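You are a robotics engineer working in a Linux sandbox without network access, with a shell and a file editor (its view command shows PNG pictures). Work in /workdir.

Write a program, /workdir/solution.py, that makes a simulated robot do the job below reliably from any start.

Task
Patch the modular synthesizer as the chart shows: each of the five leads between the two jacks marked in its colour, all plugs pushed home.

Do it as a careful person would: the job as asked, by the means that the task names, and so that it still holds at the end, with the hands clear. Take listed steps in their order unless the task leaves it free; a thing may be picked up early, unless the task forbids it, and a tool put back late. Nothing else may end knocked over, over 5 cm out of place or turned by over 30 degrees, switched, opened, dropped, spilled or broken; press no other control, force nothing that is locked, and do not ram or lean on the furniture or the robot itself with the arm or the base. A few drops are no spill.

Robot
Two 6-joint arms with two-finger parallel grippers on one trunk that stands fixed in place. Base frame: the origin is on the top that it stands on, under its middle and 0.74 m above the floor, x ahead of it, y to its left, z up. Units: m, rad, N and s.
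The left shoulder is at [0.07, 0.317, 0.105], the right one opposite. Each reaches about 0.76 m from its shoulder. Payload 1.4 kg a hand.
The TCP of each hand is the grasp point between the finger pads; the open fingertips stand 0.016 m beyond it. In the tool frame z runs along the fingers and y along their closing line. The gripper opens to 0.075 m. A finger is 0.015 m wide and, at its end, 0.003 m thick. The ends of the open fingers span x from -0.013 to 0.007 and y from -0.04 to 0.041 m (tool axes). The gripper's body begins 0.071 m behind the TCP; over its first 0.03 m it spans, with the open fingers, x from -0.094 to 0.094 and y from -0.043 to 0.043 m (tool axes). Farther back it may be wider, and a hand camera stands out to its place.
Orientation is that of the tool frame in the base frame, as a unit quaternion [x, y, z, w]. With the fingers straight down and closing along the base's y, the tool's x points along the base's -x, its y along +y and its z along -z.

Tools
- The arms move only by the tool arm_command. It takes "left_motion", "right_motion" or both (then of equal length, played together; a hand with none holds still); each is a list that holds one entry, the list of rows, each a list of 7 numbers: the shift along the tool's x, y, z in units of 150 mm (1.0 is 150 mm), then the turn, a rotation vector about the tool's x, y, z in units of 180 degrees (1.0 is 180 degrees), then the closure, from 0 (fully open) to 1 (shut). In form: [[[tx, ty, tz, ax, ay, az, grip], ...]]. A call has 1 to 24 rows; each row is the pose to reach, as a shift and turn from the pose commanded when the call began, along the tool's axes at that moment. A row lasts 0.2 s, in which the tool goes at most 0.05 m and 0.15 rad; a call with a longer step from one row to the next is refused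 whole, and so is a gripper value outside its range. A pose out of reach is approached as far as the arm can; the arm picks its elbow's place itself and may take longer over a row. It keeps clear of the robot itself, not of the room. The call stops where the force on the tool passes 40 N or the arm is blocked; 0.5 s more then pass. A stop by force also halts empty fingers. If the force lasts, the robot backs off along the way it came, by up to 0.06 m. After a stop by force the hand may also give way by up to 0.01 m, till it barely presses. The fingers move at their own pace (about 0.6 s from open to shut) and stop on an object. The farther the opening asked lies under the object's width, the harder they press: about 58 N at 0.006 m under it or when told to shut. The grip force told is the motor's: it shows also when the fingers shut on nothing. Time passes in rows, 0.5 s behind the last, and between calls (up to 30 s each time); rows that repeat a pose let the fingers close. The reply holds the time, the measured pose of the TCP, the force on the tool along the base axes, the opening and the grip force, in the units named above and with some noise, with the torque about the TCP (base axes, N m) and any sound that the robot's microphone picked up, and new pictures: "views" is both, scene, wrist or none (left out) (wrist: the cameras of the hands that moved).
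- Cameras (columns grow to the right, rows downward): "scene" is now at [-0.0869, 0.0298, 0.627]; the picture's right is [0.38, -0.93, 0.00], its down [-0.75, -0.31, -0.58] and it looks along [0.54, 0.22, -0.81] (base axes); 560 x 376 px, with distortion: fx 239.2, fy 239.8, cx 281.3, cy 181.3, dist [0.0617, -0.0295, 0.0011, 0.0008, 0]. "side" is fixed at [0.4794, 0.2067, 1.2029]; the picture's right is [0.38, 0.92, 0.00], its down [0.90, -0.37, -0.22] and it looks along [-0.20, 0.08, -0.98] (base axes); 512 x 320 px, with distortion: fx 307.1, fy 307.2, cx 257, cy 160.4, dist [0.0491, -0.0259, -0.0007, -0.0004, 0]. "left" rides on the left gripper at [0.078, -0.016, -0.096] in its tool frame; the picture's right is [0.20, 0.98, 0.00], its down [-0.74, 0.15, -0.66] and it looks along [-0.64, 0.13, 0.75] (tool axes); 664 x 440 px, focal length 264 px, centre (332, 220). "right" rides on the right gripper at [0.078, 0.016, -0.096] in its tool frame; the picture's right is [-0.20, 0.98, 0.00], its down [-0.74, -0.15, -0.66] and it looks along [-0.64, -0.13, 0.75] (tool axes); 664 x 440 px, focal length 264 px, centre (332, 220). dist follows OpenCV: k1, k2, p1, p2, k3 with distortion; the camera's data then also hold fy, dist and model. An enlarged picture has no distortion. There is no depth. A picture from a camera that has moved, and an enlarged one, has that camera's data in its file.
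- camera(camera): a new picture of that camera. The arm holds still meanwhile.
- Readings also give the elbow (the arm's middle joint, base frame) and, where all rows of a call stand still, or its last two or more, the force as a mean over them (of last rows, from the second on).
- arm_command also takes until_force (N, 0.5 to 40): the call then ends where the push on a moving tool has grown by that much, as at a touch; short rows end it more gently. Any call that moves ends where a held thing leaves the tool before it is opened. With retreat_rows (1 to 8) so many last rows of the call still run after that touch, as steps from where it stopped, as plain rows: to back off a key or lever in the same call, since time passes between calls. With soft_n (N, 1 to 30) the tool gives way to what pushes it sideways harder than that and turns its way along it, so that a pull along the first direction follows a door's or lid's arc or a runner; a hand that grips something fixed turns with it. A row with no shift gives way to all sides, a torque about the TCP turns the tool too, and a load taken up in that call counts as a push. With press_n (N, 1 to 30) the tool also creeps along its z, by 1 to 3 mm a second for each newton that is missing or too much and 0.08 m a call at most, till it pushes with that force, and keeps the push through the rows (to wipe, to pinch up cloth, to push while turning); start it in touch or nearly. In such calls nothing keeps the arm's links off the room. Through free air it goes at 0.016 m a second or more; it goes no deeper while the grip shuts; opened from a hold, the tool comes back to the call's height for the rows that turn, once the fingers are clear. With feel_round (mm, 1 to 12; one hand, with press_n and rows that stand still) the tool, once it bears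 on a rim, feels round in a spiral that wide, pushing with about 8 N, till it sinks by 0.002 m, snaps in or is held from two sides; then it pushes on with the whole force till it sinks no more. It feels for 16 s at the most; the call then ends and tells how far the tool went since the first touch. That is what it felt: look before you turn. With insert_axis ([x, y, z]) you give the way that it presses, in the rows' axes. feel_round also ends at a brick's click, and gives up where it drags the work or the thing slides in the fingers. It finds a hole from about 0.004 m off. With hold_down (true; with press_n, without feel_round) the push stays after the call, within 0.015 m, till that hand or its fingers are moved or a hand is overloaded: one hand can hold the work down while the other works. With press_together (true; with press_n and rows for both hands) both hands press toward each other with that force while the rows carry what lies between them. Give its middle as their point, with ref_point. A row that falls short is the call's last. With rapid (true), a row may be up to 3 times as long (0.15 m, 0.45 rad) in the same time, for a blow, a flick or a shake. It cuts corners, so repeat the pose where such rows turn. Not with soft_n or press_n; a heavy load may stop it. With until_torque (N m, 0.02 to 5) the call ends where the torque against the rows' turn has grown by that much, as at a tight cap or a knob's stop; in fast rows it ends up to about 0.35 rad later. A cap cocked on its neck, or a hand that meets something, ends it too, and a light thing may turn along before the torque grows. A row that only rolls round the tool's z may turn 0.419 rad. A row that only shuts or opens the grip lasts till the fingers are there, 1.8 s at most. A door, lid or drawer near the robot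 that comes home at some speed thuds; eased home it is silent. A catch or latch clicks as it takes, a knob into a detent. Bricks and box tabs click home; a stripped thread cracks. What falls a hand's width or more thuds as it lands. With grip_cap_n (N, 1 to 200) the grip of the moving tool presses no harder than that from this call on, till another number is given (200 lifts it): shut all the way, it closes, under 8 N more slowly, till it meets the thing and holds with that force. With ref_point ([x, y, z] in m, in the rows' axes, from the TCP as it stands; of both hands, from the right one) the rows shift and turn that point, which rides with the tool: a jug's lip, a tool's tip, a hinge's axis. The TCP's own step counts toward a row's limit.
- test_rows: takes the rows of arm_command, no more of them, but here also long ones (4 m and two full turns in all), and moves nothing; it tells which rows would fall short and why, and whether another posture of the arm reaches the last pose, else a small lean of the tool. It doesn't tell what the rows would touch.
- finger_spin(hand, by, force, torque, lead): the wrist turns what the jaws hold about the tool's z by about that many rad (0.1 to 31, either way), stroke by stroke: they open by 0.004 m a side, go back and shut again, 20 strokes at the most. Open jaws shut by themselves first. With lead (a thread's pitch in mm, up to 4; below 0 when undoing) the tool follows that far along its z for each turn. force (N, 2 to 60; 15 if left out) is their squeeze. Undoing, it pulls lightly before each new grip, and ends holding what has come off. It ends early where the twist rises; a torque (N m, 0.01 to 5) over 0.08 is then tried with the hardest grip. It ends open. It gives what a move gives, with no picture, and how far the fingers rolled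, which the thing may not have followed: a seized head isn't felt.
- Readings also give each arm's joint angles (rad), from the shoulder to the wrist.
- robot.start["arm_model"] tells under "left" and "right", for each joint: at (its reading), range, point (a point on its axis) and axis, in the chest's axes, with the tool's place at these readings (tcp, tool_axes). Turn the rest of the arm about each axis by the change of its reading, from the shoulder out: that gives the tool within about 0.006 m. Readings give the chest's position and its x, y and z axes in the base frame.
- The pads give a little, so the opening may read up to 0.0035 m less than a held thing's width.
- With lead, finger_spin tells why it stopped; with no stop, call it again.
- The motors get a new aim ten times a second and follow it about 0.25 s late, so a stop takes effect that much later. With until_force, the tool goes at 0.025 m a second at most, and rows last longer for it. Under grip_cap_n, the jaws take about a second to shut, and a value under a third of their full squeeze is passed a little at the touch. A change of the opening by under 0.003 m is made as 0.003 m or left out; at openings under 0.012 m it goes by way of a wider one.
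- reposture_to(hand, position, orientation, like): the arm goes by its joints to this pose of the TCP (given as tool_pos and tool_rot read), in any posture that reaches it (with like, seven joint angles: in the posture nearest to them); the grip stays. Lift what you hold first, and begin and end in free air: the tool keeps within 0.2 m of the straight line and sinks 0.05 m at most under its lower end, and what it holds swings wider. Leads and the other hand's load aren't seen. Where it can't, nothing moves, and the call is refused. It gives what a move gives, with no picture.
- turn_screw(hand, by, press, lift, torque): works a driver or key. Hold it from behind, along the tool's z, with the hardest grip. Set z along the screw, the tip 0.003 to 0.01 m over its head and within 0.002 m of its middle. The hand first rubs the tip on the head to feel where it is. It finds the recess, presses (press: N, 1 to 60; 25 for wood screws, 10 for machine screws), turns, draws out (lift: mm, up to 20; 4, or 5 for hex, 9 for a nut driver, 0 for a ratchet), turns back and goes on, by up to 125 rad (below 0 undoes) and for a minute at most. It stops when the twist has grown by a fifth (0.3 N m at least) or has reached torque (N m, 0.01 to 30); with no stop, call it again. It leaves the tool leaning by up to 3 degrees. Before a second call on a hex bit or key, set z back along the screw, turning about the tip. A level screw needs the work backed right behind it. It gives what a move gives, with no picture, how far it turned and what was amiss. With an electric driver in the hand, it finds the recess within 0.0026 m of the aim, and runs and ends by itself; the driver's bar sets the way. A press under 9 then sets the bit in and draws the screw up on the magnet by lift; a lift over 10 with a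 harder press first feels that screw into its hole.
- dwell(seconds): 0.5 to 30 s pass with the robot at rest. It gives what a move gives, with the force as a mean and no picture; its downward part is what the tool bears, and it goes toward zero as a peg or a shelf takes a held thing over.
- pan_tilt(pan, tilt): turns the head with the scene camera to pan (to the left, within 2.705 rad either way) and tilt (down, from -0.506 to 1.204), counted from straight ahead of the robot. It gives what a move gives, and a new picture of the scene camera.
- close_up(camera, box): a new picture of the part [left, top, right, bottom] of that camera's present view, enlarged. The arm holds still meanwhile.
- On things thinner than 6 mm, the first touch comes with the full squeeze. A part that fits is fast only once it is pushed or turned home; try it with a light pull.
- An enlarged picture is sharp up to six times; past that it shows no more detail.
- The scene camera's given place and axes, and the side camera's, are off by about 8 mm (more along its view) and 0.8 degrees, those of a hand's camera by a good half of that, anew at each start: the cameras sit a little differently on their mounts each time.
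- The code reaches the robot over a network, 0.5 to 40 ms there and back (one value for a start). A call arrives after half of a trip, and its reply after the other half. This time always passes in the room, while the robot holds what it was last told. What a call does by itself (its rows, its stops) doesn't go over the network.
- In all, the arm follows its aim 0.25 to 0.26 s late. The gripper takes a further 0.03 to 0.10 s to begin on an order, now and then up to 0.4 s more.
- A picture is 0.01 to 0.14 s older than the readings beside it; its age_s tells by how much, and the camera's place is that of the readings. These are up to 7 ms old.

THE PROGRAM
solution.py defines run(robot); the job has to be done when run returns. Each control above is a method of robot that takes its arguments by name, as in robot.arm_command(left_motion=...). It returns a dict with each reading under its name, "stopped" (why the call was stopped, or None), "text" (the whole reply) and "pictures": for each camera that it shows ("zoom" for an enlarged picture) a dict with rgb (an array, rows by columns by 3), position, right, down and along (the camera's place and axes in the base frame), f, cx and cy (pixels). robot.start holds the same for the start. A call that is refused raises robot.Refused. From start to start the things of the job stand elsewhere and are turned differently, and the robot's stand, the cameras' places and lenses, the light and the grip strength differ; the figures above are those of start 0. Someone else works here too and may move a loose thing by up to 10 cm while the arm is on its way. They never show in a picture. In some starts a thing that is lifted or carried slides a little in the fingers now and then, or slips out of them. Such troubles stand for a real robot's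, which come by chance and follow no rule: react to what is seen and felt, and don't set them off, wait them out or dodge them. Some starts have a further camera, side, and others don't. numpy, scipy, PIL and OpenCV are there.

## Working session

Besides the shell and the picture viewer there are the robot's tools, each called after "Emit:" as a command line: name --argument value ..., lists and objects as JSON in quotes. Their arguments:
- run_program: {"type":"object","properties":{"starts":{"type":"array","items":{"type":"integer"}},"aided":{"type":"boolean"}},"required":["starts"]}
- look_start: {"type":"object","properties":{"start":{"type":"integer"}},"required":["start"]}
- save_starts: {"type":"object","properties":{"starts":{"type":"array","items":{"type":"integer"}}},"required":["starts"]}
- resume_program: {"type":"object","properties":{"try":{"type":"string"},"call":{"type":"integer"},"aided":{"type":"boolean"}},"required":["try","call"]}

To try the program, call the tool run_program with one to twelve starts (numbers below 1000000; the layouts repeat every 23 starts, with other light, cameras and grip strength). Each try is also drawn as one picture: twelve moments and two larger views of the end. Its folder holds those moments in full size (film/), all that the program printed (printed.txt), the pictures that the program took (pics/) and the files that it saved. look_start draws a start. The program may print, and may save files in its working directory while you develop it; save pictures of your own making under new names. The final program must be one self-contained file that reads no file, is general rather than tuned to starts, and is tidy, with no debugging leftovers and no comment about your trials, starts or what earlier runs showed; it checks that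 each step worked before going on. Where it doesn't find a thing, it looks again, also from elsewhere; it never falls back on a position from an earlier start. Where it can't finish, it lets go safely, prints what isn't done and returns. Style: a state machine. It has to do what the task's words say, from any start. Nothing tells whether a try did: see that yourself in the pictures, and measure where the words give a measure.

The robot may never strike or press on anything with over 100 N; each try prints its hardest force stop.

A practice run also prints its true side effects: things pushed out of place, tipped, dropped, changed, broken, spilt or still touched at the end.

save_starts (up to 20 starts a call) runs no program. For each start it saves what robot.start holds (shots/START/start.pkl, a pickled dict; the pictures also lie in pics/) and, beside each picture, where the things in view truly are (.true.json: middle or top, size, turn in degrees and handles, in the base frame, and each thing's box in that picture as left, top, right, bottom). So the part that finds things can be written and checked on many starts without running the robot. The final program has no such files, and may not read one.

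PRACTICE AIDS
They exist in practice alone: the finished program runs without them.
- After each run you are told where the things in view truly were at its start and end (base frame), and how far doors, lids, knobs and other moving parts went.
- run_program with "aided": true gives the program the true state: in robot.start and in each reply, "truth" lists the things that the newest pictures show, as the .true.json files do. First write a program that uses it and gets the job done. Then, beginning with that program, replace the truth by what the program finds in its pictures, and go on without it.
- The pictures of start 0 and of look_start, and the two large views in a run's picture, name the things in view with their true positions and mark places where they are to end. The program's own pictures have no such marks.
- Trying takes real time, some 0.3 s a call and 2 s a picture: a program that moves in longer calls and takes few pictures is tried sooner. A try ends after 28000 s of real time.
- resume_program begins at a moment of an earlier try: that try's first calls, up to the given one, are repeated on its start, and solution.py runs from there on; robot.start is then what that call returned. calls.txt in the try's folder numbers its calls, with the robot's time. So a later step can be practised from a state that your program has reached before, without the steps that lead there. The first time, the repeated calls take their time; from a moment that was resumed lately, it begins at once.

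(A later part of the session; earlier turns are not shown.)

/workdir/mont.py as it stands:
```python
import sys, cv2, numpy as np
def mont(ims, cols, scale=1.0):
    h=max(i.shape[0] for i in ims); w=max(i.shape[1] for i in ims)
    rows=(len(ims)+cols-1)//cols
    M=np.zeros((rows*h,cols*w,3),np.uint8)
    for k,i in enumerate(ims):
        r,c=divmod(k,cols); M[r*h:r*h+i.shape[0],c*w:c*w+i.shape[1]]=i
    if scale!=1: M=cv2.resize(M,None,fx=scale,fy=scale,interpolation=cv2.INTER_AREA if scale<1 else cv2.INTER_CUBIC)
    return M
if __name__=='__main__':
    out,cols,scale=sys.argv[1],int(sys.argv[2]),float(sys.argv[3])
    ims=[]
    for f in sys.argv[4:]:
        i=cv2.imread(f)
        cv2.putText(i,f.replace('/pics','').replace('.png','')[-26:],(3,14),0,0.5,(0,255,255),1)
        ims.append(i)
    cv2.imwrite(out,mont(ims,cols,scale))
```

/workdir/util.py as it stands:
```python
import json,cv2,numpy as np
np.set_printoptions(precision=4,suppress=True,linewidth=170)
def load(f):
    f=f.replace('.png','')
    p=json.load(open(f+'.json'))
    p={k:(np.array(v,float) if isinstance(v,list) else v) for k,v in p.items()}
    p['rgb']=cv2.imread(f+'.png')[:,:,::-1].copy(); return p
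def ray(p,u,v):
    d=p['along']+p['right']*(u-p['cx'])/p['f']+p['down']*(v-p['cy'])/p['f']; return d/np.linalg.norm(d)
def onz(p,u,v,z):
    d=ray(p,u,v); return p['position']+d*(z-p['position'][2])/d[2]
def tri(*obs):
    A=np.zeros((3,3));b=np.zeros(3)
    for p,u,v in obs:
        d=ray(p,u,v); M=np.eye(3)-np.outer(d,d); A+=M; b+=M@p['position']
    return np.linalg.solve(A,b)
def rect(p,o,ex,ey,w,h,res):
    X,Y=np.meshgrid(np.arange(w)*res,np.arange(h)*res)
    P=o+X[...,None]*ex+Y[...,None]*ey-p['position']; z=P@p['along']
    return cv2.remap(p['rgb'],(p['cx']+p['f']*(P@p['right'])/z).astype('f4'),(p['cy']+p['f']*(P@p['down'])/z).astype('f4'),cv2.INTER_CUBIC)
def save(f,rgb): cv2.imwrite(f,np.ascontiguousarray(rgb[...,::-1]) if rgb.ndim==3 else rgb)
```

```bash
cd /workdir && cat src/e_arm.py src/f_room.py
```

```text
# ------------------------------------------------------------------ the arms

FULL_OPENING = 0.075
# The joints' stiffness in N m/rad, and by what share the links bend beyond what the joints read.
JOINT_STIFFNESS, UNREAD_FLEX = np.array([80.0, 80.0, 80.0, 10.0, 10.0, 10.0]), 0.3
# The spheres (x, y, z, radius) round the left hand that the robot keeps off its own arm.
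GUARD_SPHERES = np.array([(0.0744, -0.0194, -0.1431, 0.0572), (-0.029, 0.0, -0.0484, 0.0859)])


class Hitch(Exception):
    """A step did not work out."""


class Snag(Hitch):
    """Something holds back the hand of the arm that is given."""


class Kinematics:
    """Closed-form kinematics of one arm, from the model that the robot gives."""

    def __init__(self, start, side):
        model, used = start["arm_model"][side], [0, 1, 3, 4, 5, 6]
        chest = Pose(start["chest position"], np.transpose(start["chest axes"]))
        self.level = np.array([0, 0, np.pi / 2, 0, np.pi / 2, 0])
        self.range = np.array(model["range"])[used]
        chain, points, axes = chest, [], []
        for k, angle in zip(used, self.level):
            point, axis = np.array(model["point"][k]), unit(model["axis"][k])
            points.append(chain.out(point))
            axes.append(chain.R @ axis)
            R = exp_rot(axis * (angle - model["at"][k]))
            chain = chain * Pose(point - R @ point, R)
        tool = chain * Pose(model["tcp"], Rotation.from_matrix(np.transpose(model["tool_axes"])).as_matrix())
        wrist = np.array([points[4][0], points[4][1], points[5][2]])
        self.base, self.wrist, self.tool_R = points[0] * [1, 1, 0], tool.into(wrist), tool.R
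        self.shoulder = (points[1] - self.base)[[0, 2]]
        self.upper, self.fore = (points[2] - points[1])[[0, 2]], (points[3] - points[2])[[0, 2]]
        self.link = wrist[0] - points[3][0]
        self.signs = np.sign([axes[0][2], 1, 1, 1, axes[4][2], axes[5][0]])
        self.guard = GUARD_SPHERES * [1, 1 if side == "left" else -1, 1, 1]

    def outward(self, point):
        return bearing(np.asarray(point) - self.base)

    def facing(self, pose):
        """The bearing of the hand's camera side, counted without a jump over the wrist's whole range."""
        outward = self.outward(pose.out(self.wrist))
        return outward + (bearing(pose.R[:, 0]) - outward) % (2 * np.pi)

    def radius(self, point):
        return float(np.hypot(*(point - self.base)[:2]))

    def joints(self, pose):
        """The joint angles for a tool pose, limits not applied; None if it is too far."""
        wrist = pose.out(self.wrist) - self.base
        turn = bearing(wrist)
        c, s = np.cos(turn), np.sin(turn)
        R = np.array([[c, s, 0], [-s, c, 0], [0, 0, 1]]) @ pose.R @ self.tool_R.T
        pitch, yaw = np.arctan2(-R[2, 0], R[0, 0]), np.arcsin(np.clip(R[1, 0], -1, 1))
        roll = np.arctan2(-R[1, 2], R[1, 1])
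        reach = np.array([np.hypot(*wrist[:2]), wrist[2]]) - self.shoulder \
            - self.link * np.array([np.cos(pitch), -np.sin(pitch)])
        a, b, d = np.hypot(*self.upper), np.hypot(*self.fore), np.hypot(*reach)
        if not abs(a - b) < d < a + b - 0.001:
            return None
        upper = np.arctan2(reach[0], reach[1]) - np.arccos((a * a + d * d - b * b) / (2 * a * d))
        rest = reach - a * np.array([np.sin(upper), np.cos(upper)])
        fore = np.arctan2(rest[0], rest[1]) - np.arctan2(*self.fore)
        upper -= np.arctan2(*self.upper)
        return self.level + self.signs * [turn, upper, fore - upper, pitch - fore, yaw, roll]

    def links(self, q):
        """The places of shoulder, elbow, the forearm's end and the wrist at these joint angles."""
        turn, *bends = (self.signs * (q - self.level))[:4]
        points = [self.shoulder]
        for (x, z), angle in zip((self.upper, self.fore, (self.link, 0.0)), np.cumsum(bends)):
            c, s = np.cos(angle), np.sin(angle)
            points.append(points[-1] + [c * x + s * z, c * z - s * x])
        return self.base + np.array(points) @ [heading(turn), UP]

    def tool(self, q):
        a = self.signs * (q - self.level)
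        R = Rotation.from_euler("ZYZ", [a[0], a[1:4].sum(), a[4]]).as_matrix() @ exp_rot([a[5], 0, 0]) @ self.tool_R
        return Pose(self.links(q)[-1] - R @ self.wrist, R)

    def sweep(self, corners):
        """Poses a few centimetres apart that lead through the corners, by even turns of the joints."""
        joints, path = [self.joints(pose) for pose in corners], []
        for a, b in zip(joints, joints[1:]):
            n = int(np.abs((b - a) * [3, 3, 3, 2, 2, 1]).max() / 0.2) + 1
            path += [self.tool(a + (b - a) * k / n) for k in range(1, n + 1)]
        return path[:-1] + corners[-1:]

    def slack(self, pose):
        """How far a pose is within reach: rad to a joint's limit, or tenths of a metre to the arm's own body."""
        q = self.joints(pose)
        if q is None:
            return -1.0
        slack = min((q - self.range[:, 0]).min(), (self.range[:, 1] - q).min())
        if slack < -0.2:
            return float(slack)
        centres, (shoulder, elbow) = pose.out(self.guard[:, :3]), self.links(q)[:2]
        gaps = np.minimum(rod_distance(centres, self.base, self.base + 0.075 * UP) - 0.05,
                          rod_distance(centres, shoulder, elbow) - 0.0202) - self.guard[:, 3]
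        return float(min(slack, 10 * gaps.min()))

    def eased(self, pose, slack=0.05):
        """The pose, tipped or moved outwards as little as it takes to reach it; None if nothing helps."""
        out = heading(self.outward(pose.out(self.wrist)))
        changes = [(angle, shift) for angle in np.radians(np.arange(0, 61, 3)) for shift in np.arange(0, 0.07, 0.01)]
        for angle, shift in sorted(changes, key=lambda change: change[0] + 12 * change[1]):
            eased = Pose(pose.p + shift * out, exp_rot(np.cross(out, UP) * angle) @ pose.R)
            if self.slack(eased) > slack:
                return eased
        return None

    def loaded(self, pose, point, force):
        """The command under which the soft joints keep the tool at `pose` while its `point` pushes with `force`."""
        q = self.joints(pose)
        if q is None:
            return pose
        torque = np.array([(self.tool(q + dq).out(point) - pose.out(point)) @ force for dq in 1e-5 * np.eye(6)]) / 1e-5
        return self.tool(q + (1 + UNREAD_FLEX) * torque / JOINT_STIFFNESS)


class Arm:
    """One arm with its hand camera.

    `aim` is the commanded tool pose and `pose` the measured one; `snapped` is set when a plug is heard to snap home.
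    """

    def __init__(self, robot, side):
        self.robot, self.side = robot, side
        self.kin = Kinematics(robot.start, side)
        self.absorb(robot.start)
        self.aim, self.jaws, self.snapped = self.pose, FULL_OPENING, False
        pictures = robot.start["pictures"]
        self.lens = View(pictures[side]) if side in pictures else self.look()
        self.mount = self.pose.inverse() * self.lens.pose

    def absorb(self, reply):
        side = self.side
        self.reply = reply
        self.pose = Pose(reply[side + "_tool_pos"], Rotation.from_quat(reply[side + "_tool_rot"]).as_matrix())
        self.opening, self.force = reply[side + "_opening"], float(np.linalg.norm(reply[side + "_contact_force"]))

    def motion(self, poses):
        closure = float(np.clip(1 - self.jaws / FULL_OPENING, 0, 1))
        steps = [self.aim.inverse() * pose for pose in poses]
        return {self.side + "_motion": [[[*map(float, s.p / 0.15), *map(float, log_rot(s.R) / np.pi), closure]
                                         for s in steps]]}

    def reaches(self, poses):
        return "fall short" not in self.robot.test_rows(**self.motion(poses))["text"]

    def follow(self, poses, step=0.025, turn=0.1, hold=0, **options):
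        """Go through the poses on straight lines, in rows of at most `step` and `turn`."""
        rows, last = [], self.aim
        for pose in poses:
            shift, twist = pose.p - last.p, log_rot(last.R.T @ pose.R)
            n = max(1, int(np.ceil(max(np.linalg.norm(shift) / step, np.linalg.norm(twist) / turn))))
            rows += [Pose(last.p + shift * k / n, last.R @ exp_rot(twist * k / n)) for k in range(1, n + 1)]
            last = pose
        rows += [last] * hold
        for k in range(0, len(rows), 24):
            self.absorb(self.robot.arm_command(**self.motion(rows[k:k + 24]), **options))
            self.aim, text = rows[k:k + 24][-1], self.reply["text"]
            self.snapped |= "snap" in text
            if "commanded pose is now the measured" in text:
                self.aim = self.pose
                raise Hitch(self.reply["stopped"])
            if "out of reach" in text:
                self.settle()
                break

    def settle(self):
        """Command the pose that the arm has, after a call that left its command somewhere else."""
        reply, side, self.aim = self.reply, self.side, self.pose
        with suppress(self.robot.Refused):
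            self.absorb(self.robot.reposture_to(hand=side, position=reply[side + "_tool_pos"],
                                                orientation=reply[side + "_tool_rot"], like=reply[side + "_joint angles"]))

    def go(self, pose, **options):
        self.follow([pose], **options)

    def shift(self, delta, **options):
        self.go(self.aim.shifted(delta), **options)

    def corrected(self, target):
        """The command, moved by what the measured pose lacks of the target."""
        lag = self.aim.p - self.pose.p
        return Pose(target.p + unit(lag) * min(np.linalg.norm(lag), 0.012), target.R @ self.pose.R.T @ self.aim.R)

    def lag(self, direction, point=np.zeros(3)):
        """How far a point of the tool trails its command."""
        return float((self.aim.out(point) - self.pose.out(point)) @ direction)

    def bear(self, rest, point, way, ahead, force):
        """Exert a force along `way` at a point of the tool that is `ahead` of the command `rest`; tells how far it is then."""
        self.go(self.kin.loaded(rest.shifted(way * ahead), point, force * way), step=0.004, turn=0.04)
        return (self.pose.out(point) - rest.out(point)) @ way - UNREAD_FLEX * self.lag(way, point)

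    def set_jaws(self, opening, **options):
        self.jaws = opening
        self.go(self.aim, **options)

    def look(self, centre=None, zoom=1.0):
        """A picture of the hand camera, enlarged about a point if one is given."""
        if centre is None:
            reply = self.robot.camera(camera=self.side)
            return View(reply["pictures"][self.side])
        self.lens.pose = self.pose * self.mount
        return enlarge(self.robot, self.side, self.lens, centre, zoom)


def enlarge(robot, camera, lens, centre, zoom):
    half = lens.size / (2.0 * zoom)
    middle = np.clip(lens.project(centre), half, lens.size - half)
    box = [float(v) for v in np.r_[middle - half, middle + half]]
    return View(robot.close_up(camera=camera, box=box)["pictures"]["zoom"])


class Head:
    """The scene camera on its pan and tilt mount."""

    def __init__(self, robot):
        self.robot = robot
        self.lens = View(robot.start["pictures"]["scene"])

    def look(self, centre, radius):
        """An undistorted picture of what lies within `radius` of a point; turns the head if it has to."""
        sight = np.asarray(centre) - self.lens.pose.p
        half = self.lens.f * radius / np.linalg.norm(sight)
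        if not self.lens.inside(self.lens.project(centre), min(1.3 * half, 0.4 * self.lens.size[1])):
            tilt = min(np.arctan2(-sight[2], np.hypot(*sight[:2])), 1.2)
            self.lens = View(self.robot.pan_tilt(pan=bearing(sight), tilt=float(tilt))["pictures"]["scene"])
        return enlarge(self.robot, "scene", self.lens, centre, max(self.lens.size[1] / (2 * half), 1.05))


# ------------------------------------------------------------------ keeping clear of things

# The hand as spheres in the tool frame: a finger (x, z, radius) and the body (x, y, z, radius).
FINGER = np.array([(0.004, 0.013, 0.003), (-0.010, 0.013, 0.003), (0.003, -0.003, 0.005), (-0.016, -0.003, 0.005),
                   (0.001, -0.028, 0.009), (-0.030, -0.028, 0.009), (0.000, -0.056, 0.013), (-0.048, -0.054, 0.013),
                   (-0.082, -0.072, 0.012)])
BODY = np.array([(x, y, -0.094, 0.023) for x in (-0.012, -0.070) for y in (-0.022, 0.022)]
                + [(-0.044, 0, -0.125, 0.042), (-0.044, 0, -0.166, 0.038)])
TABLE = (np.array([-0.08, -0.38]), np.array([0.53, 0.95]))
BENCH = (np.array([0.508, -0.2, -1.0]), np.array([2.0, 2.0, 0.135]))
KNOB_ROW, CORD_ZONE, CORD_LENGTH = 0.078, 0.13, 0.36


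def hand_spheres(arm, pose, opening):
    """Centres and radii of the spheres that cover a hand; the eight at the fingertips come first."""
    fingers = [(x, side * (opening / 2 + r), z, r) for x, z, r in FINGER for side in (-1, 1)]
    camera = [(*arm.mount.p, 0.017), (*(arm.mount.p + BODY[-2, :3]) / 2, 0.012)]
    spheres = np.r_[fingers, BODY, camera]
    return pose.out(spheres[:, :3]), spheres[:, 3]


class Cord:
    """The cord from a hand at `pose` to the lead's other end, which is `fixed` if that plug is seated.

    `winding` is the angle by which it is wound round the fingers.
    """

    def __init__(self, kin, pose, end, fixed, winding):
        self.kin, self.pose, self.end, self.fixed, self.winding = kin, pose, end, fixed, winding

    def moved(self, pose):
        turn = self.kin.facing(pose) - self.kin.facing(self.pose)
        orbit = wrap(bearing(self.end - pose.p) - bearing(self.end - self.pose.p))
        return Cord(self.kin, pose, self.end, self.fixed, self.winding + turn - orbit)

    def strain(self, held):
        """By how much the cord is drawn out beyond a safe length."""
        plug = held.moved(self.pose)
        way = self.end - plug.point(PLUG_LENGTH)
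        bends = np.arccos(np.clip([-plug.axis @ unit(way), -unit(way)[2]], -1, 1))
        wound = max(abs(self.winding) - 1.0 - 2.1 * abs(held.axis[0]), 0)
        needed = np.linalg.norm(way) + 0.018 * np.sum(bends - np.sin(bends)) + 0.03 * wound
        return self.fixed * max(needed - 0.8 * CORD_LENGTH, 0)


class Room:
    """Where the synthesizer, the chart and the seated plugs are, and how far the arms keep from them."""

    def __init__(self, arms):
        self.arms = arms
        self.panel = self.chart = None
        self.seated = {}

    def jack_point(self, jack, height=0.0):
        return self.panel.out(jack_place(jack) + UP * height)

    def free_jacks(self):
        return [jack for jack in JACKS if jack not in self.seated]

    def level_at(self, point):
        """The height of what lies under a point."""
        x, y, _ = self.panel.into(point)
        return PANEL_Z if CASE_X[0] < x < CASE_X[1] and abs(y) < CASE_Y and point[2] > PANEL_Z - 0.008 else 0.0

    def chart_distance(self, points):
        return box_distance(self.chart.into(points), [-0.3, -0.216, -0.2], [0.17, 0.216, 0.006])

    def case_distance(self, points):
        return box_distance(self.panel.into(points), [CASE_X[0], -CASE_Y, -1.0], [CASE_X[1], CASE_Y, 0.002])

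    def cord_distance(self, points):
        """The distance to the space over the panel that the cords of seated plugs may fill."""
        if not self.seated:
            return np.ones(len(points))
        places = np.array([jack_place(jack) for jack in self.seated])
        low, high = places.min(axis=0) - 0.06, places.max(axis=0) + [0.06, 0.06, CORD_ZONE]
        return box_distance(self.panel.into(points), low, high)

    def may_hook(self, arm, pose):
        """Whether the hand's body or camera is so near that the loop of a patched cord could lie over it."""
        points, radii = hand_spheres(arm, pose, 0.0)
        spans = Counter()
        for jack, colour in self.seated.items():
            spans[colour] += np.linalg.norm(points - self.jack_point(jack, 0.045), axis=1)[-8:] - radii[-8:]
        return any(span.min() < CORD_LENGTH + 0.04 for colour, span in spans.items()
                   if list(self.seated.values()).count(colour) == 2)

    def distance(self, points, ignore=None):
        """The distance to the nearest thing that stands on the table or beside it."""
        distances = [box_distance(points, *BENCH), rod_distance(points, 0 * UP, UP) - 0.04]
        if self.panel is not None:
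            local = self.panel.into(points)
            knobs = box_distance(local, [KNOB_ROW - 0.011, -0.135, 0], [KNOB_ROW + 0.011, 0.135, 0.015])
            distances += [knobs, self.chart_distance(points)]
            distances += [rod_distance(local, jack_place(jack), jack_place(jack) + 0.04 * UP) - BARREL_RADIUS
                          for jack in self.seated if jack != ignore]
        return np.min(distances, axis=0)

    def in_sight(self, eye, places, height):
        """Which places lie on the table (height 0) or the panel, with neither chart nor case in front of them."""
        def crosses(frame, low, high):
            a, b = frame.into(eye), frame.into(places)
            share = a[2] / np.where(b[..., 2] == a[2], 1e-9, a[2] - b[..., 2])
            at = (a + share[..., None] * (b - a))[..., :2]
            return (share > 0) & (share < 1.15) & np.all((at > low) & (at < high), axis=-1)

        on_case = crosses(self.panel, [CASE_X[0], -CASE_Y], [CASE_X[1], CASE_Y])
        if height:
            return on_case
        on_table = np.all((places[..., :2] > TABLE[0]) & (places[..., :2] < TABLE[1]), axis=-1)
        return on_table & ~on_case & ~crosses(self.chart, [-0.13, -0.2], [0.16, 0.2])

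    def loose_plugs(self, view, colour, centre, half, known=None):
        """The plugs of a colour that lie about within `half` of `centre`, or near a `known` one; the clearest first."""
        def apart(plug, point):
            return np.linalg.norm(np.cross(point - plug.middle, unit(plug.middle - view.pose.p)))

        plugs = [plug for height in (0.0, PANEL_Z) for plug in
                 lying_plugs(view, colour, centre, half, height, lambda p: self.in_sight(view.pose.p, p, height))]
        if known is not None:
            plugs.append(tracked_plug(view, known, self.level_at(known.middle)))
        standing = [self.jack_point(jack, 0.0175) for jack in self.seated if self.seated[jack] == colour]
        loose = []
        for plug in sorted(plugs, key=lambda p: -p.score):
            if plug.score > 0.45 and self.case_distance(plug.middle) > -0.02 \
                    and all(apart(plug, point) > 0.012 + 0.025 * plug.axis[2] ** 2 for point in standing) \
                    and all(apart(plug, other.middle) > 0.012 for other in loose):
                loose.append(plug)
        return loose

    def clutter(self, view, colour):
        """Places on the table where a picture shows leads of other colours."""
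        places = grid(*(np.arange(low, high, 0.004) for low, high in zip(*TABLE)))
        pixels = view.project(places)
        others = sum(member for other, member in colour_maps(view).items() if other != colour)
        return places[(view.sample(others, pixels) > 0.5) & view.inside(pixels) & self.in_sight(view.pose.p, places, 0)]

    def clearance(self, arm, pose, opening, held=None, touching=False, ignore=None):
        """The least gap between the arm at this pose and anything else; negative if it can't take the pose.

        `held` is a plug in the tool frame. With `touching`, the fingertips may rest on the table or the panel.
        """
        q = arm.kin.joints(pose)
        if q is None or arm.kin.slack(pose) < 0:
            return -1.0
        _, elbow, fore, wrist = arm.kin.links(q)
        motor = wrist + 0.072 * unit(np.cross(wrist - fore, np.cross(UP, wrist - arm.kin.base)))
        points, radii = hand_spheres(arm, pose, opening)
        points, radii = np.r_[points, np.linspace(fore, elbow, 5), [motor]], np.r_[radii, np.full(6, 0.037)]
        if held is not None:
            points = np.r_[points, pose.out([held.tip, held.middle, held.point(PLUG_LENGTH)])]
            radii = np.r_[radii, 0.003, BARREL_RADIUS, 0.003]
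        ground = points[:, 2].copy() if self.panel is None else np.minimum(points[:, 2], self.case_distance(points))
        if touching:
            ground[:8] = 1.0 if self.level_at(pose.p) else self.case_distance(points[:8])
        gaps = [ground, self.distance(points, ignore)]
        for other in self.arms:
            if other is not arm:
                joints = [*other.kin.links(other.kin.joints(other.pose)), other.pose.p]
                gaps += [rod_distance(points, a, b) - 0.08 for a, b in zip(joints, joints[1:])]
        return float((np.min(gaps, axis=0) - radii).min())

    def route(self, arm, goal, held=None, cord=None):
        """Poses that lead from the arm's aim to the goal with the most room, and the least gap on the way."""
        kin, start = arm.kin, arm.kin.eased(arm.aim, 0.0) or arm.pose

        def raised(pose, height, reach):
            offset = (pose.p - kin.base) * [1, 1, 0]
            p = kin.base + unit(offset) * np.clip(np.linalg.norm(offset), 0.2 * (reach < 1), reach)
            return kin.eased(Pose(p + UP * max(height, pose.p[2]), pose.R), 0.07)

        options = [[]]
        for height in (0.11, 0.16, 0.21, 0.27):
            first, last = raised(start, height, 1.0), raised(goal, height, 1.0)
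            options += [[first], [first, last], [first, raised(start, height, 0.27), raised(goal, height, 0.27), last]]
        best = (np.inf, None, -1.0)
        for vias in options:
            if all(via is not None for via in vias):
                path = kin.sweep([start, *vias, goal])
                cost, least, trailing = 0.0, np.inf, cord
                for before, pose in zip([start] + path, path):
                    points, radii = hand_spheres(arm, pose, arm.jaws)
                    swept = np.linalg.norm(points - hand_spheres(arm, before, arm.jaws)[0], axis=1)
                    gap = max(self.clearance(arm, pose, arm.jaws, held), -0.05)
                    among_cords = np.clip(1 - (self.cord_distance(points) - radii) / 0.02, 0, 2)
                    trailing = trailing and trailing.moved(pose)
                    taut = trailing.strain(held) if trailing else 0.0
                    tight = 600 * max(0.025 - gap, 0) + 8000 * max(0.008 - gap, 0)
                    cost += swept.max() * (1 + tight + 400 * taut) + 6 * (swept * among_cords).max()
                    least = min(least, gap)
                    if cost > best[0]:
                        break
                else:
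                    best = (cost, path, least)
        return best[1:]
```

```bash
cd /workdir && cat src/a_geom.py dbg.py exp/full.py exp/pr.py build.sh res.sh st.sh seg.sh; tail -n +22 runs/031_start4/log.txt | cut -c1-210
```

```text
from collections import Counter
from contextlib import suppress
from itertools import product, takewhile

import cv2
import numpy as np
from scipy import ndimage
from scipy.optimize import least_squares, minimize
from scipy.spatial.transform import Rotation

UP = np.array([0.0, 0.0, 1.0])


# ------------------------------------------------------------------ geometry

def unit(v):
    v = np.asarray(v, float)
    return v / np.maximum(np.linalg.norm(v, axis=-1, keepdims=True), 1e-12)


def exp_rot(v):
    return Rotation.from_rotvec(v).as_matrix()


def log_rot(R):
    return Rotation.from_matrix(R).as_rotvec()


def heading(angle):
    return np.array([np.cos(angle), np.sin(angle), 0.0])


def bearing(v):
    return float(np.arctan2(v[1], v[0]))


def wrap(angle):
    return (angle + np.pi) % (2 * np.pi) - np.pi


def hand_rot(facing, lean=0.0):
    """Tool pointing down, its camera side towards `facing`, the fingers leant that way by `lean`."""
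    h = heading(facing)
    z = h * np.sin(lean) - UP * np.cos(lean)
    x = h * np.cos(lean) + UP * np.sin(lean)
    return np.column_stack([x, np.cross(z, x), z])


def turn_between(a, b):
    return float(np.arccos(np.clip((np.sum(a * b) - 1) / 2, -1, 1)))


def least_rot(a, b):
    """The smallest rotation that takes the direction a to b."""
    return exp_rot(unit(np.cross(a, b)) * np.arccos(np.clip(a @ b, -1, 1)))


def box_distance(points, low, high):
    gap = np.maximum(low - points, points - high)
    return np.linalg.norm(np.maximum(gap, 0), axis=-1) + np.minimum(gap.max(axis=-1), 0)


def rod_distance(points, a, b):
    share = np.clip((points - a) @ (b - a) / max((b - a) @ (b - a), 1e-12), 0, 1)
    return np.linalg.norm(points - a - share[..., None] * (b - a), axis=-1)


class Pose:
    """A rigid frame: origin p and axes in the columns of R."""

    def __init__(self, p, R):
        self.p, self.R = np.array(p, float), np.array(R, float)

    def out(self, local):
        return np.asarray(local, float) @ self.R.T + self.p

    def into(self, points):
        return (np.asarray(points, float) - self.p) @ self.R

    def __mul__(self, other):
        return Pose(self.out(other.p), self.R @ other.R)

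    def inverse(self):
        return Pose(-self.p @ self.R, self.R.T)

    def shifted(self, delta):
        return Pose(self.p + delta, self.R)


class View:
    """An undistorted picture with its pinhole camera."""

    def __init__(self, picture):
        self.rgb = np.ascontiguousarray(picture["rgb"])
        axes = np.column_stack([picture["right"], picture["down"], picture["along"]])
        self.pose = Pose(picture["position"], Rotation.from_matrix(axes).as_matrix())
        self.f = float(picture["f"])
        self.c = np.array([picture["cx"], picture["cy"]], float) - 0.5
        self.size = np.array(self.rgb.shape[1::-1])

    def project(self, points):
        q = self.pose.into(points)
        return self.c + self.f * q[..., :2] / np.maximum(q[..., 2:], 1e-4)

    def rays(self, pixels):
        xy = (np.asarray(pixels, float) - self.c) / self.f
        return np.concatenate([xy, np.ones_like(xy[..., :1])], -1) @ self.pose.R.T

    def on_plane(self, pixels, frame):
        """Where the pixels' rays meet the frame's xy plane, in that frame."""
        o, d = frame.into(self.pose.p), self.rays(pixels) @ frame.R
        return o - d * o[2] / d[..., 2:]

    def inside(self, pixels, margin=0):
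        return np.all((pixels >= margin) & (pixels <= self.size - 1 - margin), axis=-1)

    def sample(self, image, pixels):
        """The image's values at an array (rows, columns, 2) of pixels."""
        return cv2.remap(image, np.clip(pixels, -1e4, 1e4).astype(np.float32), None, cv2.INTER_LINEAR,
                         borderMode=cv2.BORDER_REPLICATE)


def grid(xs, ys):
    x, y = np.meshgrid(xs, ys, indexing="ij")
    return np.stack([x, y, np.zeros_like(x)], -1)


np.set_printoptions(precision=4,suppress=True,linewidth=220)
_LOG=open('log.txt','w')
def log(*a):
    print(*a,file=_LOG); _LOG.flush()
def things(r,name): return [t for t in r.get('truth',[]) if t['name']==name]
def extra(a): return [l.replace('hand out of reach, approached as far as the arm can','OOR')[:130] for l in a.reply['text'].split('\n') if not l.startswith(('left_','right_','chest','head ','time','stops so far')) and 'joints allow' not in l]
def say(a,tag=''):
    log('   ',a.side[0],tag,'t%.1f'%a.reply['time'],'p',a.pose.p.round(3),'z',a.pose.R[:,2].round(2),'f%d'%np.degrees(bearing(a.pose.R[:,0])),'err',np.round((a.pose.p-a.aim.p)*1e3,1),'F',np.array(a.reply[a.side+'_contact_force']),'o',a.opening,a.reply[a.side+'_grip_force'],*extra(a))
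def true_panel(c,yaw):
    R=exp_rot(UP*np.radians(yaw+90)); return Pose(np.array([c[0],c[1],PANEL_Z])+R@[-0.028,0,0],R)
def ps(p): return None if p is None else '%s %s ax%s dir%d pitch%d s%.2f'%(p.colour,p.middle.round(4),p.axis.round(2),np.degrees(bearing(p.axis)),np.degrees(pitch_in_hand(p)),p.score)
_N=[0]; _LIMIT=[2000]
class Spy:
    def __init__(s,r): s.r=r; s.start=r.start; s.Refused=r.Refused; s.time=0
    def __getattr__(s,n):
        def f(**k):
            if _N[0]>_LIMIT[0]: raise SystemError('call budget')
            rep=getattr(s.r,n)(**k); _N[0]+=1; s.time=rep.get('time',s.time)
            for c,p in (rep.get('pictures') or {}).items():
                log('      pic call',_N[0],n,k.get('camera',''),*[(t['name'][0],t['centre'],t['tilt']) for t in rep.get('truth',[]) if 'plug' in t['name'] and t['name'].startswith(str(_JOB[0].colour if _JOB else ''))])
            return rep
        return f
_JOB=[]
def _wrap(owner,name,show):
    f=owner[name] if isinstance(owner,dict) else getattr(owner,name)
    def g(*a,**k):
        r=f(*a,**k); show(r,*a,**k); return r
    g.__name__=name
    if isinstance(owner,dict): owner[name]=g
    else: setattr(owner,name,g)
_wrap(Arm,'follow',lambda r,a,*x,**k: say(a,'T' if k.get('turn')==0.145 else ''))
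_wrap(Room,'loose_plugs',lambda r,*a,**k: log('      loose',[ps(p) for p in r]))
_wrap(Room,'route',lambda r,*a,**k: log('      route',r[0] and len(r[0]),'gap %.3f'%r[1],'top %.2f'%max(p.p[2] for p in r[0] or [a[2]])))
_wrap(globals(),'held_plug',lambda r,*a,**k: log('      held',ps(r),'tip',r.tip))
_wrap(globals(),'fit_panel',lambda r,*a,**k: log('      panel',r[0].p,np.degrees(log_rot(r[0].R)).round(1),len(r[1]),*([{k:round(float(v),2) for k,v in r[1].items()}] if len(a[2])==15 and a[3]==0.01 and _JOB[0].room.seated else [])))
_wrap(globals(),'best_drop',lambda r,*a,**k: log('      drop',r and ps(a[2].moved(r))))
_wrap(globals(),'best_pivot',lambda r,*a,**k: log('      pivot',r and (r.spot.round(3),'push',int(np.degrees(bearing(r.push))),'slant',int(np.degrees(r.slant)),np.degrees(r.leans).round(),'L%.3f'%r.length,'strain %.3f w%d'%(a[3].moved(r.pose(0,-0.022)).strain(a[2]),np.degrees(a[3].moved(r.pose(0,-0.022)).winding)))))
_wrap(globals(),'best_stance',lambda r,*a,**k: log('      stance',a[4],'r%.3f'%a[1].kin.radius(a[0].jack_point(a[4])),'pitch%d'%np.degrees(pitch_in_hand(a[2])),'%.2f'%r[0],r[1] is not None and int(np.degrees(bearing(r[1][:,0])))))
_wrap(globals(),'standing_plug',lambda r,*a,**k: log('      standing',a[3],'rise %.4f s%.2f'%(r.rise,r.score)))
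_wrap(Job,'tip_over_jack',lambda r,j: log('      tip',(r*1e3).round(1),'tilt',np.degrees((j.left.pose.R@j.held.axis)@j.panel.R)[:2].round(1),'k%.1f'%(j.farther[2]*1e3)))
_wrap(Arm,'settle',lambda r,a: log('      settle'))
_wrap(globals(),'lookout',lambda r,*a: log('      lookout',a[2].round(2),r and r.p.round(2)))
_wrap(Arm,'reaches',lambda r,*a: r or log('      unreachable'))
_wrap(Job,'choose_grip',lambda r,j,*a,**k: log('      grip',r and (j.arm.side,j.to_insert,j.pinch_at,ps(j.plug),j.grip.R[:,2].round(2),int(np.degrees(bearing(j.grip.R[:,0]))))))
import pickle,io,base64,zlib,types
class _P(pickle.Pickler):
    def persistent_id(s,o):
        if isinstance(o,Spy): return 'robot'
        if isinstance(o,type) and globals().get(o.__name__) is o and o.__name__ in _OWN: return o.__name__
        if isinstance(o,np.ndarray) and o.size>50000: return 'big'
_OWN=('Job','Arm','Head','Room','Pose','View','Plug','Kinematics','Cord')
def snapshot(job,name):
    b=io.BytesIO(); _P(b).dump((job,name,_N[0])); open('state_%d_%s.pkl'%(_N[0],name),'wb').write(b.getvalue())
def restore(robot,blob):
    spy=Spy(robot); spy.time=robot.start.get('time',0)
    class U(pickle.Unpickler):
        def persistent_load(s,i): return spy if i=='robot' else None if i=='big' else globals()[i]
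    job,name,_N[0]=U(io.BytesIO(zlib.decompress(base64.b64decode(blob)))).load(); _JOB[:]=[job]
    return job,getattr(job,name)
def drive(job,state,until=None,hook=None,calls=1500):
    _JOB[:]=[job]; _LIMIT[0]=_N[0]+calls
    while state:
        snapshot(job,state.__name__)
        log('==',state.__name__,job.colour,'call',_N[0],'t%.0f'%job.robot.time)
        name=state.__name__
        try: state=state()
        except (Hitch,job.robot.Refused) as e:
            t='SNAG' if isinstance(e,Snag) else str(e).replace('stopped in ','').replace('(left hand)','')
            log('HITCH',t); state=job.after(e)
        if hook: hook(job,name)
        if until and until(job,name): break
    print('seated',len(job.room.seated),'home',len(job.home),'hitches',sum(job.hitches.values()))
def peek(job,name):
    if name=='lift_clear':
        job.head.look(job.room.panel.out([0.03,0,0.04]),0.24)
def jac(kin,q):
    p=kin.tool(q); J=np.zeros((6,6))
    for i in range(6):
        d=kin.tool(q+1e-5*np.eye(6)[i]); J[:,i]=np.r_[d.p-p.p,log_rot(d.R@p.R.T)]/1e-5
    return J
def jlog(a):
    q=np.array(a.reply[a.side+'_joint angles'])[[0,1,3,4,5,6]]; qm=a.kin.joints(a.pose); qc=a.kin.joints(a.aim)
    tau=jac(a.kin,qm).T@np.r_[a.force,a.reply[a.side+'_moment']]
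    log('      J dq',((qc-qm)*1e3).round(1),'tau',tau.round(2),'M',a.reply[a.side+'_moment'],'qerr',((q-qm)*1e3).round(0))
_wrap(globals(),'caught_cords',lambda r,*a: log('      cords',[(int(np.degrees(bearing(w))),round(float(w[2]),1),int(np.degrees(bearing(n)))) for p,w,n in r]))
def run(robot):
    job=Job(Spy(robot)); drive(job,job.survey,hook=peek,until=lambda j,n: sum(j.hitches.values())>=14 or j.setbacks>12,calls=2400)
def parts(kin,pose):
    q=kin.joints(pose)
    if q is None: return None
    c,(s,e)=pose.out(kin.guard[:,:3]),kin.links(q)[:2]
    return np.round(np.r_[np.minimum(q-kin.range[:,0],kin.range[:,1]-q).min(),1e3*(rod_distance(c,kin.base,kin.base+0.075*UP)-0.05-kin.guard[:,3]),1e3*(rod_distance(c,s,e)-0.0202-kin.guard[:,3])],2)
def run(robot):
    job,state=restore(robot,BLOB); arm=job.left; D=[]
    log(arm.reply['left_joint angles'],arm.kin.joints(arm.pose),arm.kin.range.T,parts(arm.kin,arm.pose),parts(arm.kin,arm.aim))
    for h in (0.012,0.0055):
        p,a=entry_pose(arm,job.panel,job.held,job.stance,job.jack,h); c=arm.corrected(p)
        log(h,a,p.p,p.R[:,2],parts(arm.kin,p),parts(arm.kin,c)); log(robot.test_rows(**arm.motion([c]))['text'][:600])
    for f in (70,85,100,115,130,150,170,190,210,230,250,265):
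        row=[]
        for t in (-6,0,6,12):
            pose=upright_pose(job.panel,job.held,hand_rot(np.radians(f)),job.jack,0.003); tip=pose.out(job.held.tip)
            R=exp_rot(np.cross(heading(arm.kin.outward(pose.out(arm.kin.wrist))),UP)*np.radians(t))@pose.R; pose=Pose(tip-R@job.held.tip,R)
            up=arm.kin.eased(pose.shifted([0.04,0,0.02])); via=arm.kin.sweep([arm.aim,arm.aim.shifted([0.04,0,0.02]),up])
            txt=robot.test_rows(**arm.motion(via[-20:]+[pose]))['text']; ok='fall short' not in txt
            log(f,t,ok,parts(arm.kin,pose),'' if ok else txt[:200].replace('\n',' '))
#!/bin/bash
# build.sh [exp]  -> solution.py
cd /workdir
if [ -n "$1" ]; then cat src/*.py dbg.py exp/$1.py > solution.py; else cat src/*.py > solution.py; fi
python3 -m py_compile solution.py
#!/bin/bash
# res.sh RUN CALL EXP : build solution.py that resumes from a snapshot (variable BLOB)
cd /workdir
cat src/*.py dbg.py > solution.py
python3 -c "
import glob,zlib,base64
f=sorted(glob.glob('runs/$1/state_$2_*.pkl'),key=lambda f:__import__('os').path.getmtime(f))[-1]; import sys; print(f,file=sys.stderr)
print('BLOB=%r'%base64.b64encode(zlib.compress(open(f,'rb').read())))" >> solution.py
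cat exp/$3.py >> solution.py
python3 -m py_compile solution.py
#!/bin/bash
# st.sh RUN : one-line story of states
./lg.sh $1 | awk '/^==/{ if($2=="choose_lead"){printf "\n[%s] ",$5} else if($2=="search"||$2=="revisit"){printf "%s:%s ",$2,$3} else if($2!="choose_jack"&&$2!="withdraw"&&$2!="check"&&$2!="take"){printf "%s%s ",substr($2,1,4),($2=="turn_plug"||$2=="take_aim"||$2=="lay_down")?$5:""} } /^HITCH/{printf "<<%s>> ",substr($0,7,28)}'; echo
#!/bin/bash
# seg.sh RUN FROM TO : log between state headers with these call numbers
./lg.sh $1 | awk -v a=$2 -v b=$3 '/^==/{f=($5>=a&&$5<b)} f' | grep -v "${X:-route\|pic call}"
115 12 True [  0.   102.84  14.1   39.46   7.47] 
130 -6 False [ -0.04 124.33  37.38  33.55  29.5 ] left hand would fall short: row 8 (row 8: joint 4 at its end (1 is at the shoulder); short by 0.021 m and 0.122 rad; no clear posture reaches the last pose from
130 0 False [ -0.02 115.66  31.44  30.66  24.2 ] left hand would fall short: row 7 (row 7: joint 4 at its end (1 is at the shoulder); short by 0.01 m and 0.052 rad; no clear posture reaches the last pose from h
130 6 True [  0.   106.89  25.06  27.5   18.26] 
130 12 True [ 0.02 98.09 18.28 24.15 11.74] 
150 -6 False [ -0.03 121.56  41.05  19.33  33.07] left hand would fall short: row 9 (row 9: joint 4 at its end (1 is at the shoulder); short by 0.021 m and 0.122 rad; no clear posture reaches the last pose from
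150 0 False [ -0.01 112.54  35.17  16.29  27.92] left hand would fall short: row 8 (row 8: joint 4 at its end (1 is at the shoulder); short by 0.006 m and 0.035 rad; no clear posture reaches the last pose from 
150 6 True [  0.01 103.4   28.83  12.92  22.08] 
150 12 True [ 0.03 94.21 22.08  9.29 15.6 ] 
170 -6 False [ -0.03 121.37  42.41  15.04  34.36] left hand would fall short: row 10 (row 10: joint 4 at its end (1 is at the shoulder); short by 0.02 m and 0.122 rad; no clear posture reaches the last pose fro
170 0 False [ -0.   112.27  36.58  11.97  29.3 ] left hand would fall short: row 10 (row 10: joint 4 at its end (1 is at the shoulder); short by 0.006 m and 0.035 rad; no clear posture reaches the last pose fro
170 6 True [  0.02 103.03  30.29   8.52  23.53] 
170 12 True [ 0.03 93.73 23.58  4.78 17.12] 
190 -6 False [ -0.03 123.8   41.33  22.16  33.29] left hand would fall short: row 11 (row 11: joint 4 at its end (1 is at the shoulder); short by 0.019 m and 0.122 rad; no clear posture reaches the last pose fr
190 0 False [ -0.01 114.9   35.55  19.22  28.25] left hand would fall short: row 11 (row 11: joint 4 at its end (1 is at the shoulder); short by 0.004 m and 0.017 rad; no clear posture reaches the last pose fro
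190 6 True [  0.01 105.86  29.31  15.95  22.52] 
190 12 True [ 0.03 96.76 22.65 12.41 16.16] 
210 -6 False [ -0.04 128.47  37.9   38.18  29.91] left hand would fall short: row 13 (row 13: joint 4 at its end (1 is at the shoulder); short by 0.022 m and 0.14 rad; no clear posture reaches the last pose fro
210 0 False [ -0.01 120.02  32.16  35.42  24.83] left hand would fall short: row 13 (row 13: joint 4 at its end (1 is at the shoulder); short by 0.01 m and 0.052 rad; no clear posture reaches the last pose from
210 6 True [  0.01 111.43  25.98  32.39  19.11] 
210 12 True [  0.02 102.79  19.39  29.16  12.8 ] 
230 -6 False [ -0.05 134.7   32.4   59.16  24.42] left hand would fall short: row 14 (row 14: joint 4 at its end (1 is at the shoulder); short by 0.021 m and 0.175 rad; no clear posture reaches the last pose fr
230 0 False [ -0.03 126.87  26.69  56.5   19.27] left hand would fall short: row 14 (row 14: joint 4 at its end (1 is at the shoulder); short by 0.019 m and 0.087 rad; no clear posture reaches the last pose fro
230 6 False [ -0.01 118.92  20.58  53.64  13.55] left hand would fall short: row 14 (row 14: joint 4 at its end (1 is at the shoulder); short by 0.009 m and 0.035 rad; no clear posture reaches the last pose fro
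230 12 True [  0.   110.91  14.07  50.64   7.32] 
250 -6 False [ -0.07 141.65  25.32  81.99  17.19] left hand would fall short: row 16 (row 16: joint 4 at its end (1 is at the shoulder); short by 0.026 m and 0.227 rad; no clear posture reaches the last pose fr
250 0 False [ -0.05 134.51  19.64  79.32  11.98] left hand would fall short: row 15 (row 15: joint 4 at its end (1 is at the shoulder); short by 0.023 m and 0.175 rad; no clear posture reaches the last pose fro
250 6 False [ -0.04 127.26  13.59  76.51   6.3 ] left hand would fall short: row 15 (row 15: joint 4 at its end (1 is at the shoulder); short by 0.017 m and 0.087 rad; no clear posture reaches the last pose fro
250 12 False [ -0.03 119.95   7.18  73.6    0.22] left hand would fall short: row 15 (row 15: joint 4 at its end (1 is at the shoulder); short by 0.012 m and 0.035 rad; no clear posture reaches the last pose fr
265 -6 False [ -0.09 146.81  19.39  99.02  11.01] left hand would fall short: row 16 (row 16: joint 4 at its end (1 is at the shoulder); short by 0.027 m and 0.297 rad; no clear posture reaches the last pose fr
265 0 False [ -0.07 140.19  13.72  96.28   5.79] left hand would fall short: row 16 (row 16: joint 4 at its end (1 is at the shoulder); short by 0.024 m and 0.227 rad; no clear posture reaches the last pose fro
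265 6 False [ -0.06 133.44   7.71  93.42   0.17] left hand would fall short: row 16 (row 16: joint 4 at its end (1 is at the shoulder); short by 0.022 m and 0.105 rad; no clear posture reaches the last pose fro
265 12 False [ -0.05 126.62   1.37  90.5   -5.75] left hand would fall short: row 15 (row 15: joint 4 at its end (1 is at the shoulder); short by 0.023 m and 0.087 rad; no clear posture reaches the last pose fr
```

```bash
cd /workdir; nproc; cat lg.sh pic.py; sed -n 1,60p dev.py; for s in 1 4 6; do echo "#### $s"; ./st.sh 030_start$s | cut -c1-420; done
```

```text
2
#!/bin/bash
# lg.sh [run] : compact log
d=${1:-$(ls -dt runs/* | head -1)}; [ -d "$d" ] || d=runs/$d
sed -E 's/  +/ /g; s/\[ /[/g; s/ \]/]/g; s/([ \[-])0\./\1./g; s/ F \[[^]]*\]//; s/array\(//g; s/ ax\[[^]]*\]//g' $d/log.txt | tr -d "'" | cut -c1-${W:-150}
# pic.py cols scale RUN:call[,call..] ...  -> v/a.png with the first picture at or after each call
import sys,glob,re,cv2,os
from mont import mont
def table(run):
    calls=[int(m.group(1)) for m in re.finditer(r'pic call (\d+)',open('runs/%s/log.txt'%run).read())]
    files=sorted((f for f in glob.glob('runs/%s/pics/*.png'%run) if not os.path.basename(f).startswith('000')),key=lambda f:int(os.path.basename(f).split('_')[0]))
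    if len(calls)!=len(files): print('mismatch',len(calls),len(files)); files=files[-len(calls):]
    return list(zip(calls,files))
if __name__=='__main__':
    ims=[]
    for a in sys.argv[3:]:
        run,cs=a.split(':'); T=table(run)
        for c in cs.split(','):
            k,f=next((k,f) for k,f in T if k>=int(c)); i=cv2.imread(f); print(k,f)
            cv2.putText(i,'%s c%d'%(run[-7:],k),(3,22),0,0.8,(0,255,255),2); ims.append(i)
    cv2.imwrite('v/a.png',mont(ims,int(sys.argv[1]),float(sys.argv[2])))
import glob,json,time,pickle,sys
for _f in sorted(glob.glob('/workdir/src/*.py')): exec(compile(open(_f).read(),_f,'exec'))
from util import load,save
from mont import mont
def V(f): return View(load(f))
def true_panel(c,yaw):
    R=exp_rot(UP*np.radians(yaw+90)); return Pose(np.array([c[0],c[1],PANEL_Z])+R@[-0.028,0,0],R)
def draw(v,plugs,im=None):
    im=v.rgb.copy() if im is None else im
    for p in plugs:
        fr=p.frame(v.pose.p)
        for o in (BARREL,SHAFT,BOOT):
            h=silhouette(v,fr,o,10)[3]
            cv2.polylines(im,[np.round(h*8).astype(np.int32)],True,(0,255,255),1,cv2.LINE_AA,3)
        u=v.project(p.middle); cv2.putText(im,'%.2f'%p.score,(int(u[0])+12,int(u[1])),0,0.4,(255,255,255),1)
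    return im
def truth(s):
    T={}
    for f in sorted(glob.glob('/workdir/shots/%d/pics/*.true.json'%s)):
        d=json.load(open(f))
        for t in (d if isinstance(d,list) else d.get('things',d)): T[(t['name'],tuple(t['centre']))]=t
    return list(T.values())
def start_of(s):
    class R: start=pickle.load(open('/workdir/shots/%d/start.pkl'%s,'rb'))
    return R
def panel_of(s):
    t=[t for k in range(s%23,40,23) for t in truth(k) if 'synth' in t['name']]; return true_panel(t[0]['centre'],t[0]['yaw']) if t else None
def ps(p): return None if p is None else '%s %s tilt%d dir%d pitch%.1f s%.2f'%(p.colour,p.middle.round(4),np.degrees(np.arccos(-p.axis[2])),np.degrees(bearing(p.axis)),np.degrees(pitch_in_hand(p)),p.score)
def room_of(s,panel=None):
    R=start_of(s); room=Room([Arm(R,'left'),Arm(R,'right')]); room.panel=panel or panel_of(s); room.chart=chart_frame(room.panel); return room
np.set_printoptions(precision=4,suppress=True,linewidth=200)
def snap(run,call,name='*'):
    f=sorted(glob.glob('/workdir/runs/%s/state_%s_%s.pkl'%(run,call,name)),key=__import__('os').path.getmtime)[-1]
    class U(pickle.Unpickler):
        def persistent_load(s,i): return None if i in('robot','big') else globals()[i]
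    return U(open(f,'rb')).load()[0]
#### 1
surv 
[4] search:yellow appr turn24 turn38 lay_38 appr turn57 turn75 lay_75 appr appr turn106 <<SNAG>> reco lay_111 lift 
[118] insp 
[127] search:yellow appr turn146 turn162 lay_162 appr turn183 turn202 carr take213 alig ente regr pres lift 
[238] search:yellow appr turn257 turn278 carr take291 alig ente regr pres lift 
[324] search:purple appr lay_336 appr turn377 turn398 lay_398 appr turn421 turn446 carr take467 alig ente regr pres lift 
[503] search:purple appr turn520 turn544 carr take562 alig ente regr pres lift 
[597] search:green appr <<SNAG>> reco lay_624 <<SNAG>> reco lift <<SNAG>> shed <<SNAG>> shed <<SNAG>> shed lift 
[639] insp 
[643] search:green appr turn657 turn687 carr take704 alig ente regr pres lift 
[739] search:green appr turn767 turn799 carr take828 alig ente regr pres lift 
[866] search:blue appr appr appr appr appr appr appr appr lay_959 appr turn988 turn1015 carr take1027 alig ente feel regr regr pres lift 
[1075] search:blue appr turn1099 <<no plug seen in the hand>> reco lay_1133 lift 
[1156] insp 
[1165] search:blue appr turn1187 turn1213 carr take1236 alig ente regr pres lift 
[1265] search:red appr turn1289 turn1312 carr take1325 alig ente regr pres lift 
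[1354] search:red appr turn1380 turn1414 carr take1443 alig ente regr pres lift 
[1475] insp 
[1484] fini 
#### 4
surv 
[4] search:yellow appr turn25 turn43 lay_43 appr turn64 turn86 carr take95 turn97 lay_97 appr turn120 turn139 carr take148 alig back take173 alig back take198 alig back take223 alig back take248 <<too many tries to meet the j>> reco lay_250 lift 
[264] insp 
[268] search:yellow appr appr appr appr appr appr appr appr lay_353 appr appr appr <<too many tries to reach the >> reco lift 
[381] insp 
[384] search:yellow appr appr appr appr appr appr appr appr lay_468 appr appr appr <<too many tries to reach the >> reco lift 
[495] insp 
[498] search:yellow appr appr appr appr appr appr appr appr lay_583 appr appr appr <<too many tries to reach the >> reco lift 
[610] insp 
[614] search:yellow appr appr appr appr appr appr appr appr lay_699 appr appr appr <<too many tries to reach the >> reco lift 
[726] insp 
[730] search:purple appr turn750 turn767 lay_767 appr appr turn790 turn813 carr take820 alig ente regr pres lift 
[846] search:purple appr appr search:purple appr search:purple appr search:purple appr search:purple appr search:purple appr search:purple <<too many tries to find the p>> reco lift 
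[908] insp 
[915] search:purple appr search:purple appr search:purple appr search:purple appr search:purple appr search:purple appr search:purple <<too many tries to find the p>> reco lift 
[969] insp 
[974] search:purple appr search:purple appr appr search:purple appr appr search:purple appr search:purple appr search:purple appr search:purple <<too many tries to find the p>> reco lift 
[1038] insp 
[1043] search:purple appr search:purple appr search:purple appr search:purple appr appr search:purple appr search:purple appr appr search:purple <<too many tries to find the p>> reco lift 
[1104] insp 
[1110] search:purple appr search:purple appr search:purple appr search:purple appr appr search:purple appr search:purple appr search:purple <<too many tries to find the p>> reco lift 
[1168] insp 
[1173] search:green appr appr turn1196 <<row 3 : the held thing left >> reco lift 
[1215] insp 
[1219] search:green appr turn1234 turn1251 carr take1259 alig ente feel back take1276 alig ente regr pres lift 
[1304] search:green appr turn1321 turn1345 carr take1358 alig ente regr pres lift 
[1388] search:blue appr appr appr appr appr appr appr lay_1470 appr appr appr appr <<too many tries to reach the >> reco lift 
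[1517] insp 
[1526] search:blue appr appr turn1558 <<row 2 : the held thing left >> reco lift 
[1587] insp 
[1597] search:blue appr turn1622 turn1643 lay_1643 appr turn1681 <<no plug seen in the hand>> 
#### 6
surv 
[5] search:yellow appr lay_25 appr turn47 turn61 lay_61 appr turn82 turn104 carr take114 alig ente regr pres lift 
[141] search:yellow appr appr appr appr appr appr appr lay_223 appr search:yellow appr turn244 turn267 carr take279 alig ente regr pres lift 
[314] search:purple appr turn338 turn359 lay_359 appr turn382 turn410 carr take427 alig ente regr pres lift 
[456] search:purple appr turn474 turn502 carr take520 alig ente regr pres regr pres lift 
[570] search:green appr turn594 turn617 lay_617 appr appr turn651 turn673 carr take684 alig ente regr pres lift 
[721] search:green appr search:green appr search:green appr search:green appr search:green appr search:green appr search:green <<too many tries to find the p>> reco lift 
[893] insp 
[902] search:green appr search:green appr search:green <<no plug found that can be ta>> reco lift 
[1062] insp 
[1065] search:green appr search:green appr search:green appr search:green appr search:green appr search:green appr search:green <<too many tries to find the p>> reco lift 
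[1299] insp 
[1304] search:blue appr turn1359 <<no plug seen in the hand>> reco <<row 1 : the held thing left >> reco lift 
[1400] insp 
[1427] search:blue appr turn1484 turn1520 lay_1520 appr turn1559 turn1592 carr take1609 alig ente regr pres lift 
[1637] search:blue appr appr turn1670 turn1704 carr take1728 alig ente regr pres lift 
[1766] search:red appr turn1789 turn1815 lay_1815 appr turn1846 turn1878 lay_1878 appr appr turn1948 turn1973 <<no plug seen in the hand>> reco lay_1992 lift 
[2013] insp 
[2016] search:red appr turn2033 turn2053 lay_2053 appr turn2086 turn2109 carr take2127 turn2130 lay_2130 appr appr turn2201 turn2229 turn2251 turn2264 <<too many tries to turn the p>> reco lay_2267 lift 
[2289] insp 
[2292] search:red appr turn2311 turn2333 lay_2333 appr turn2371 
```

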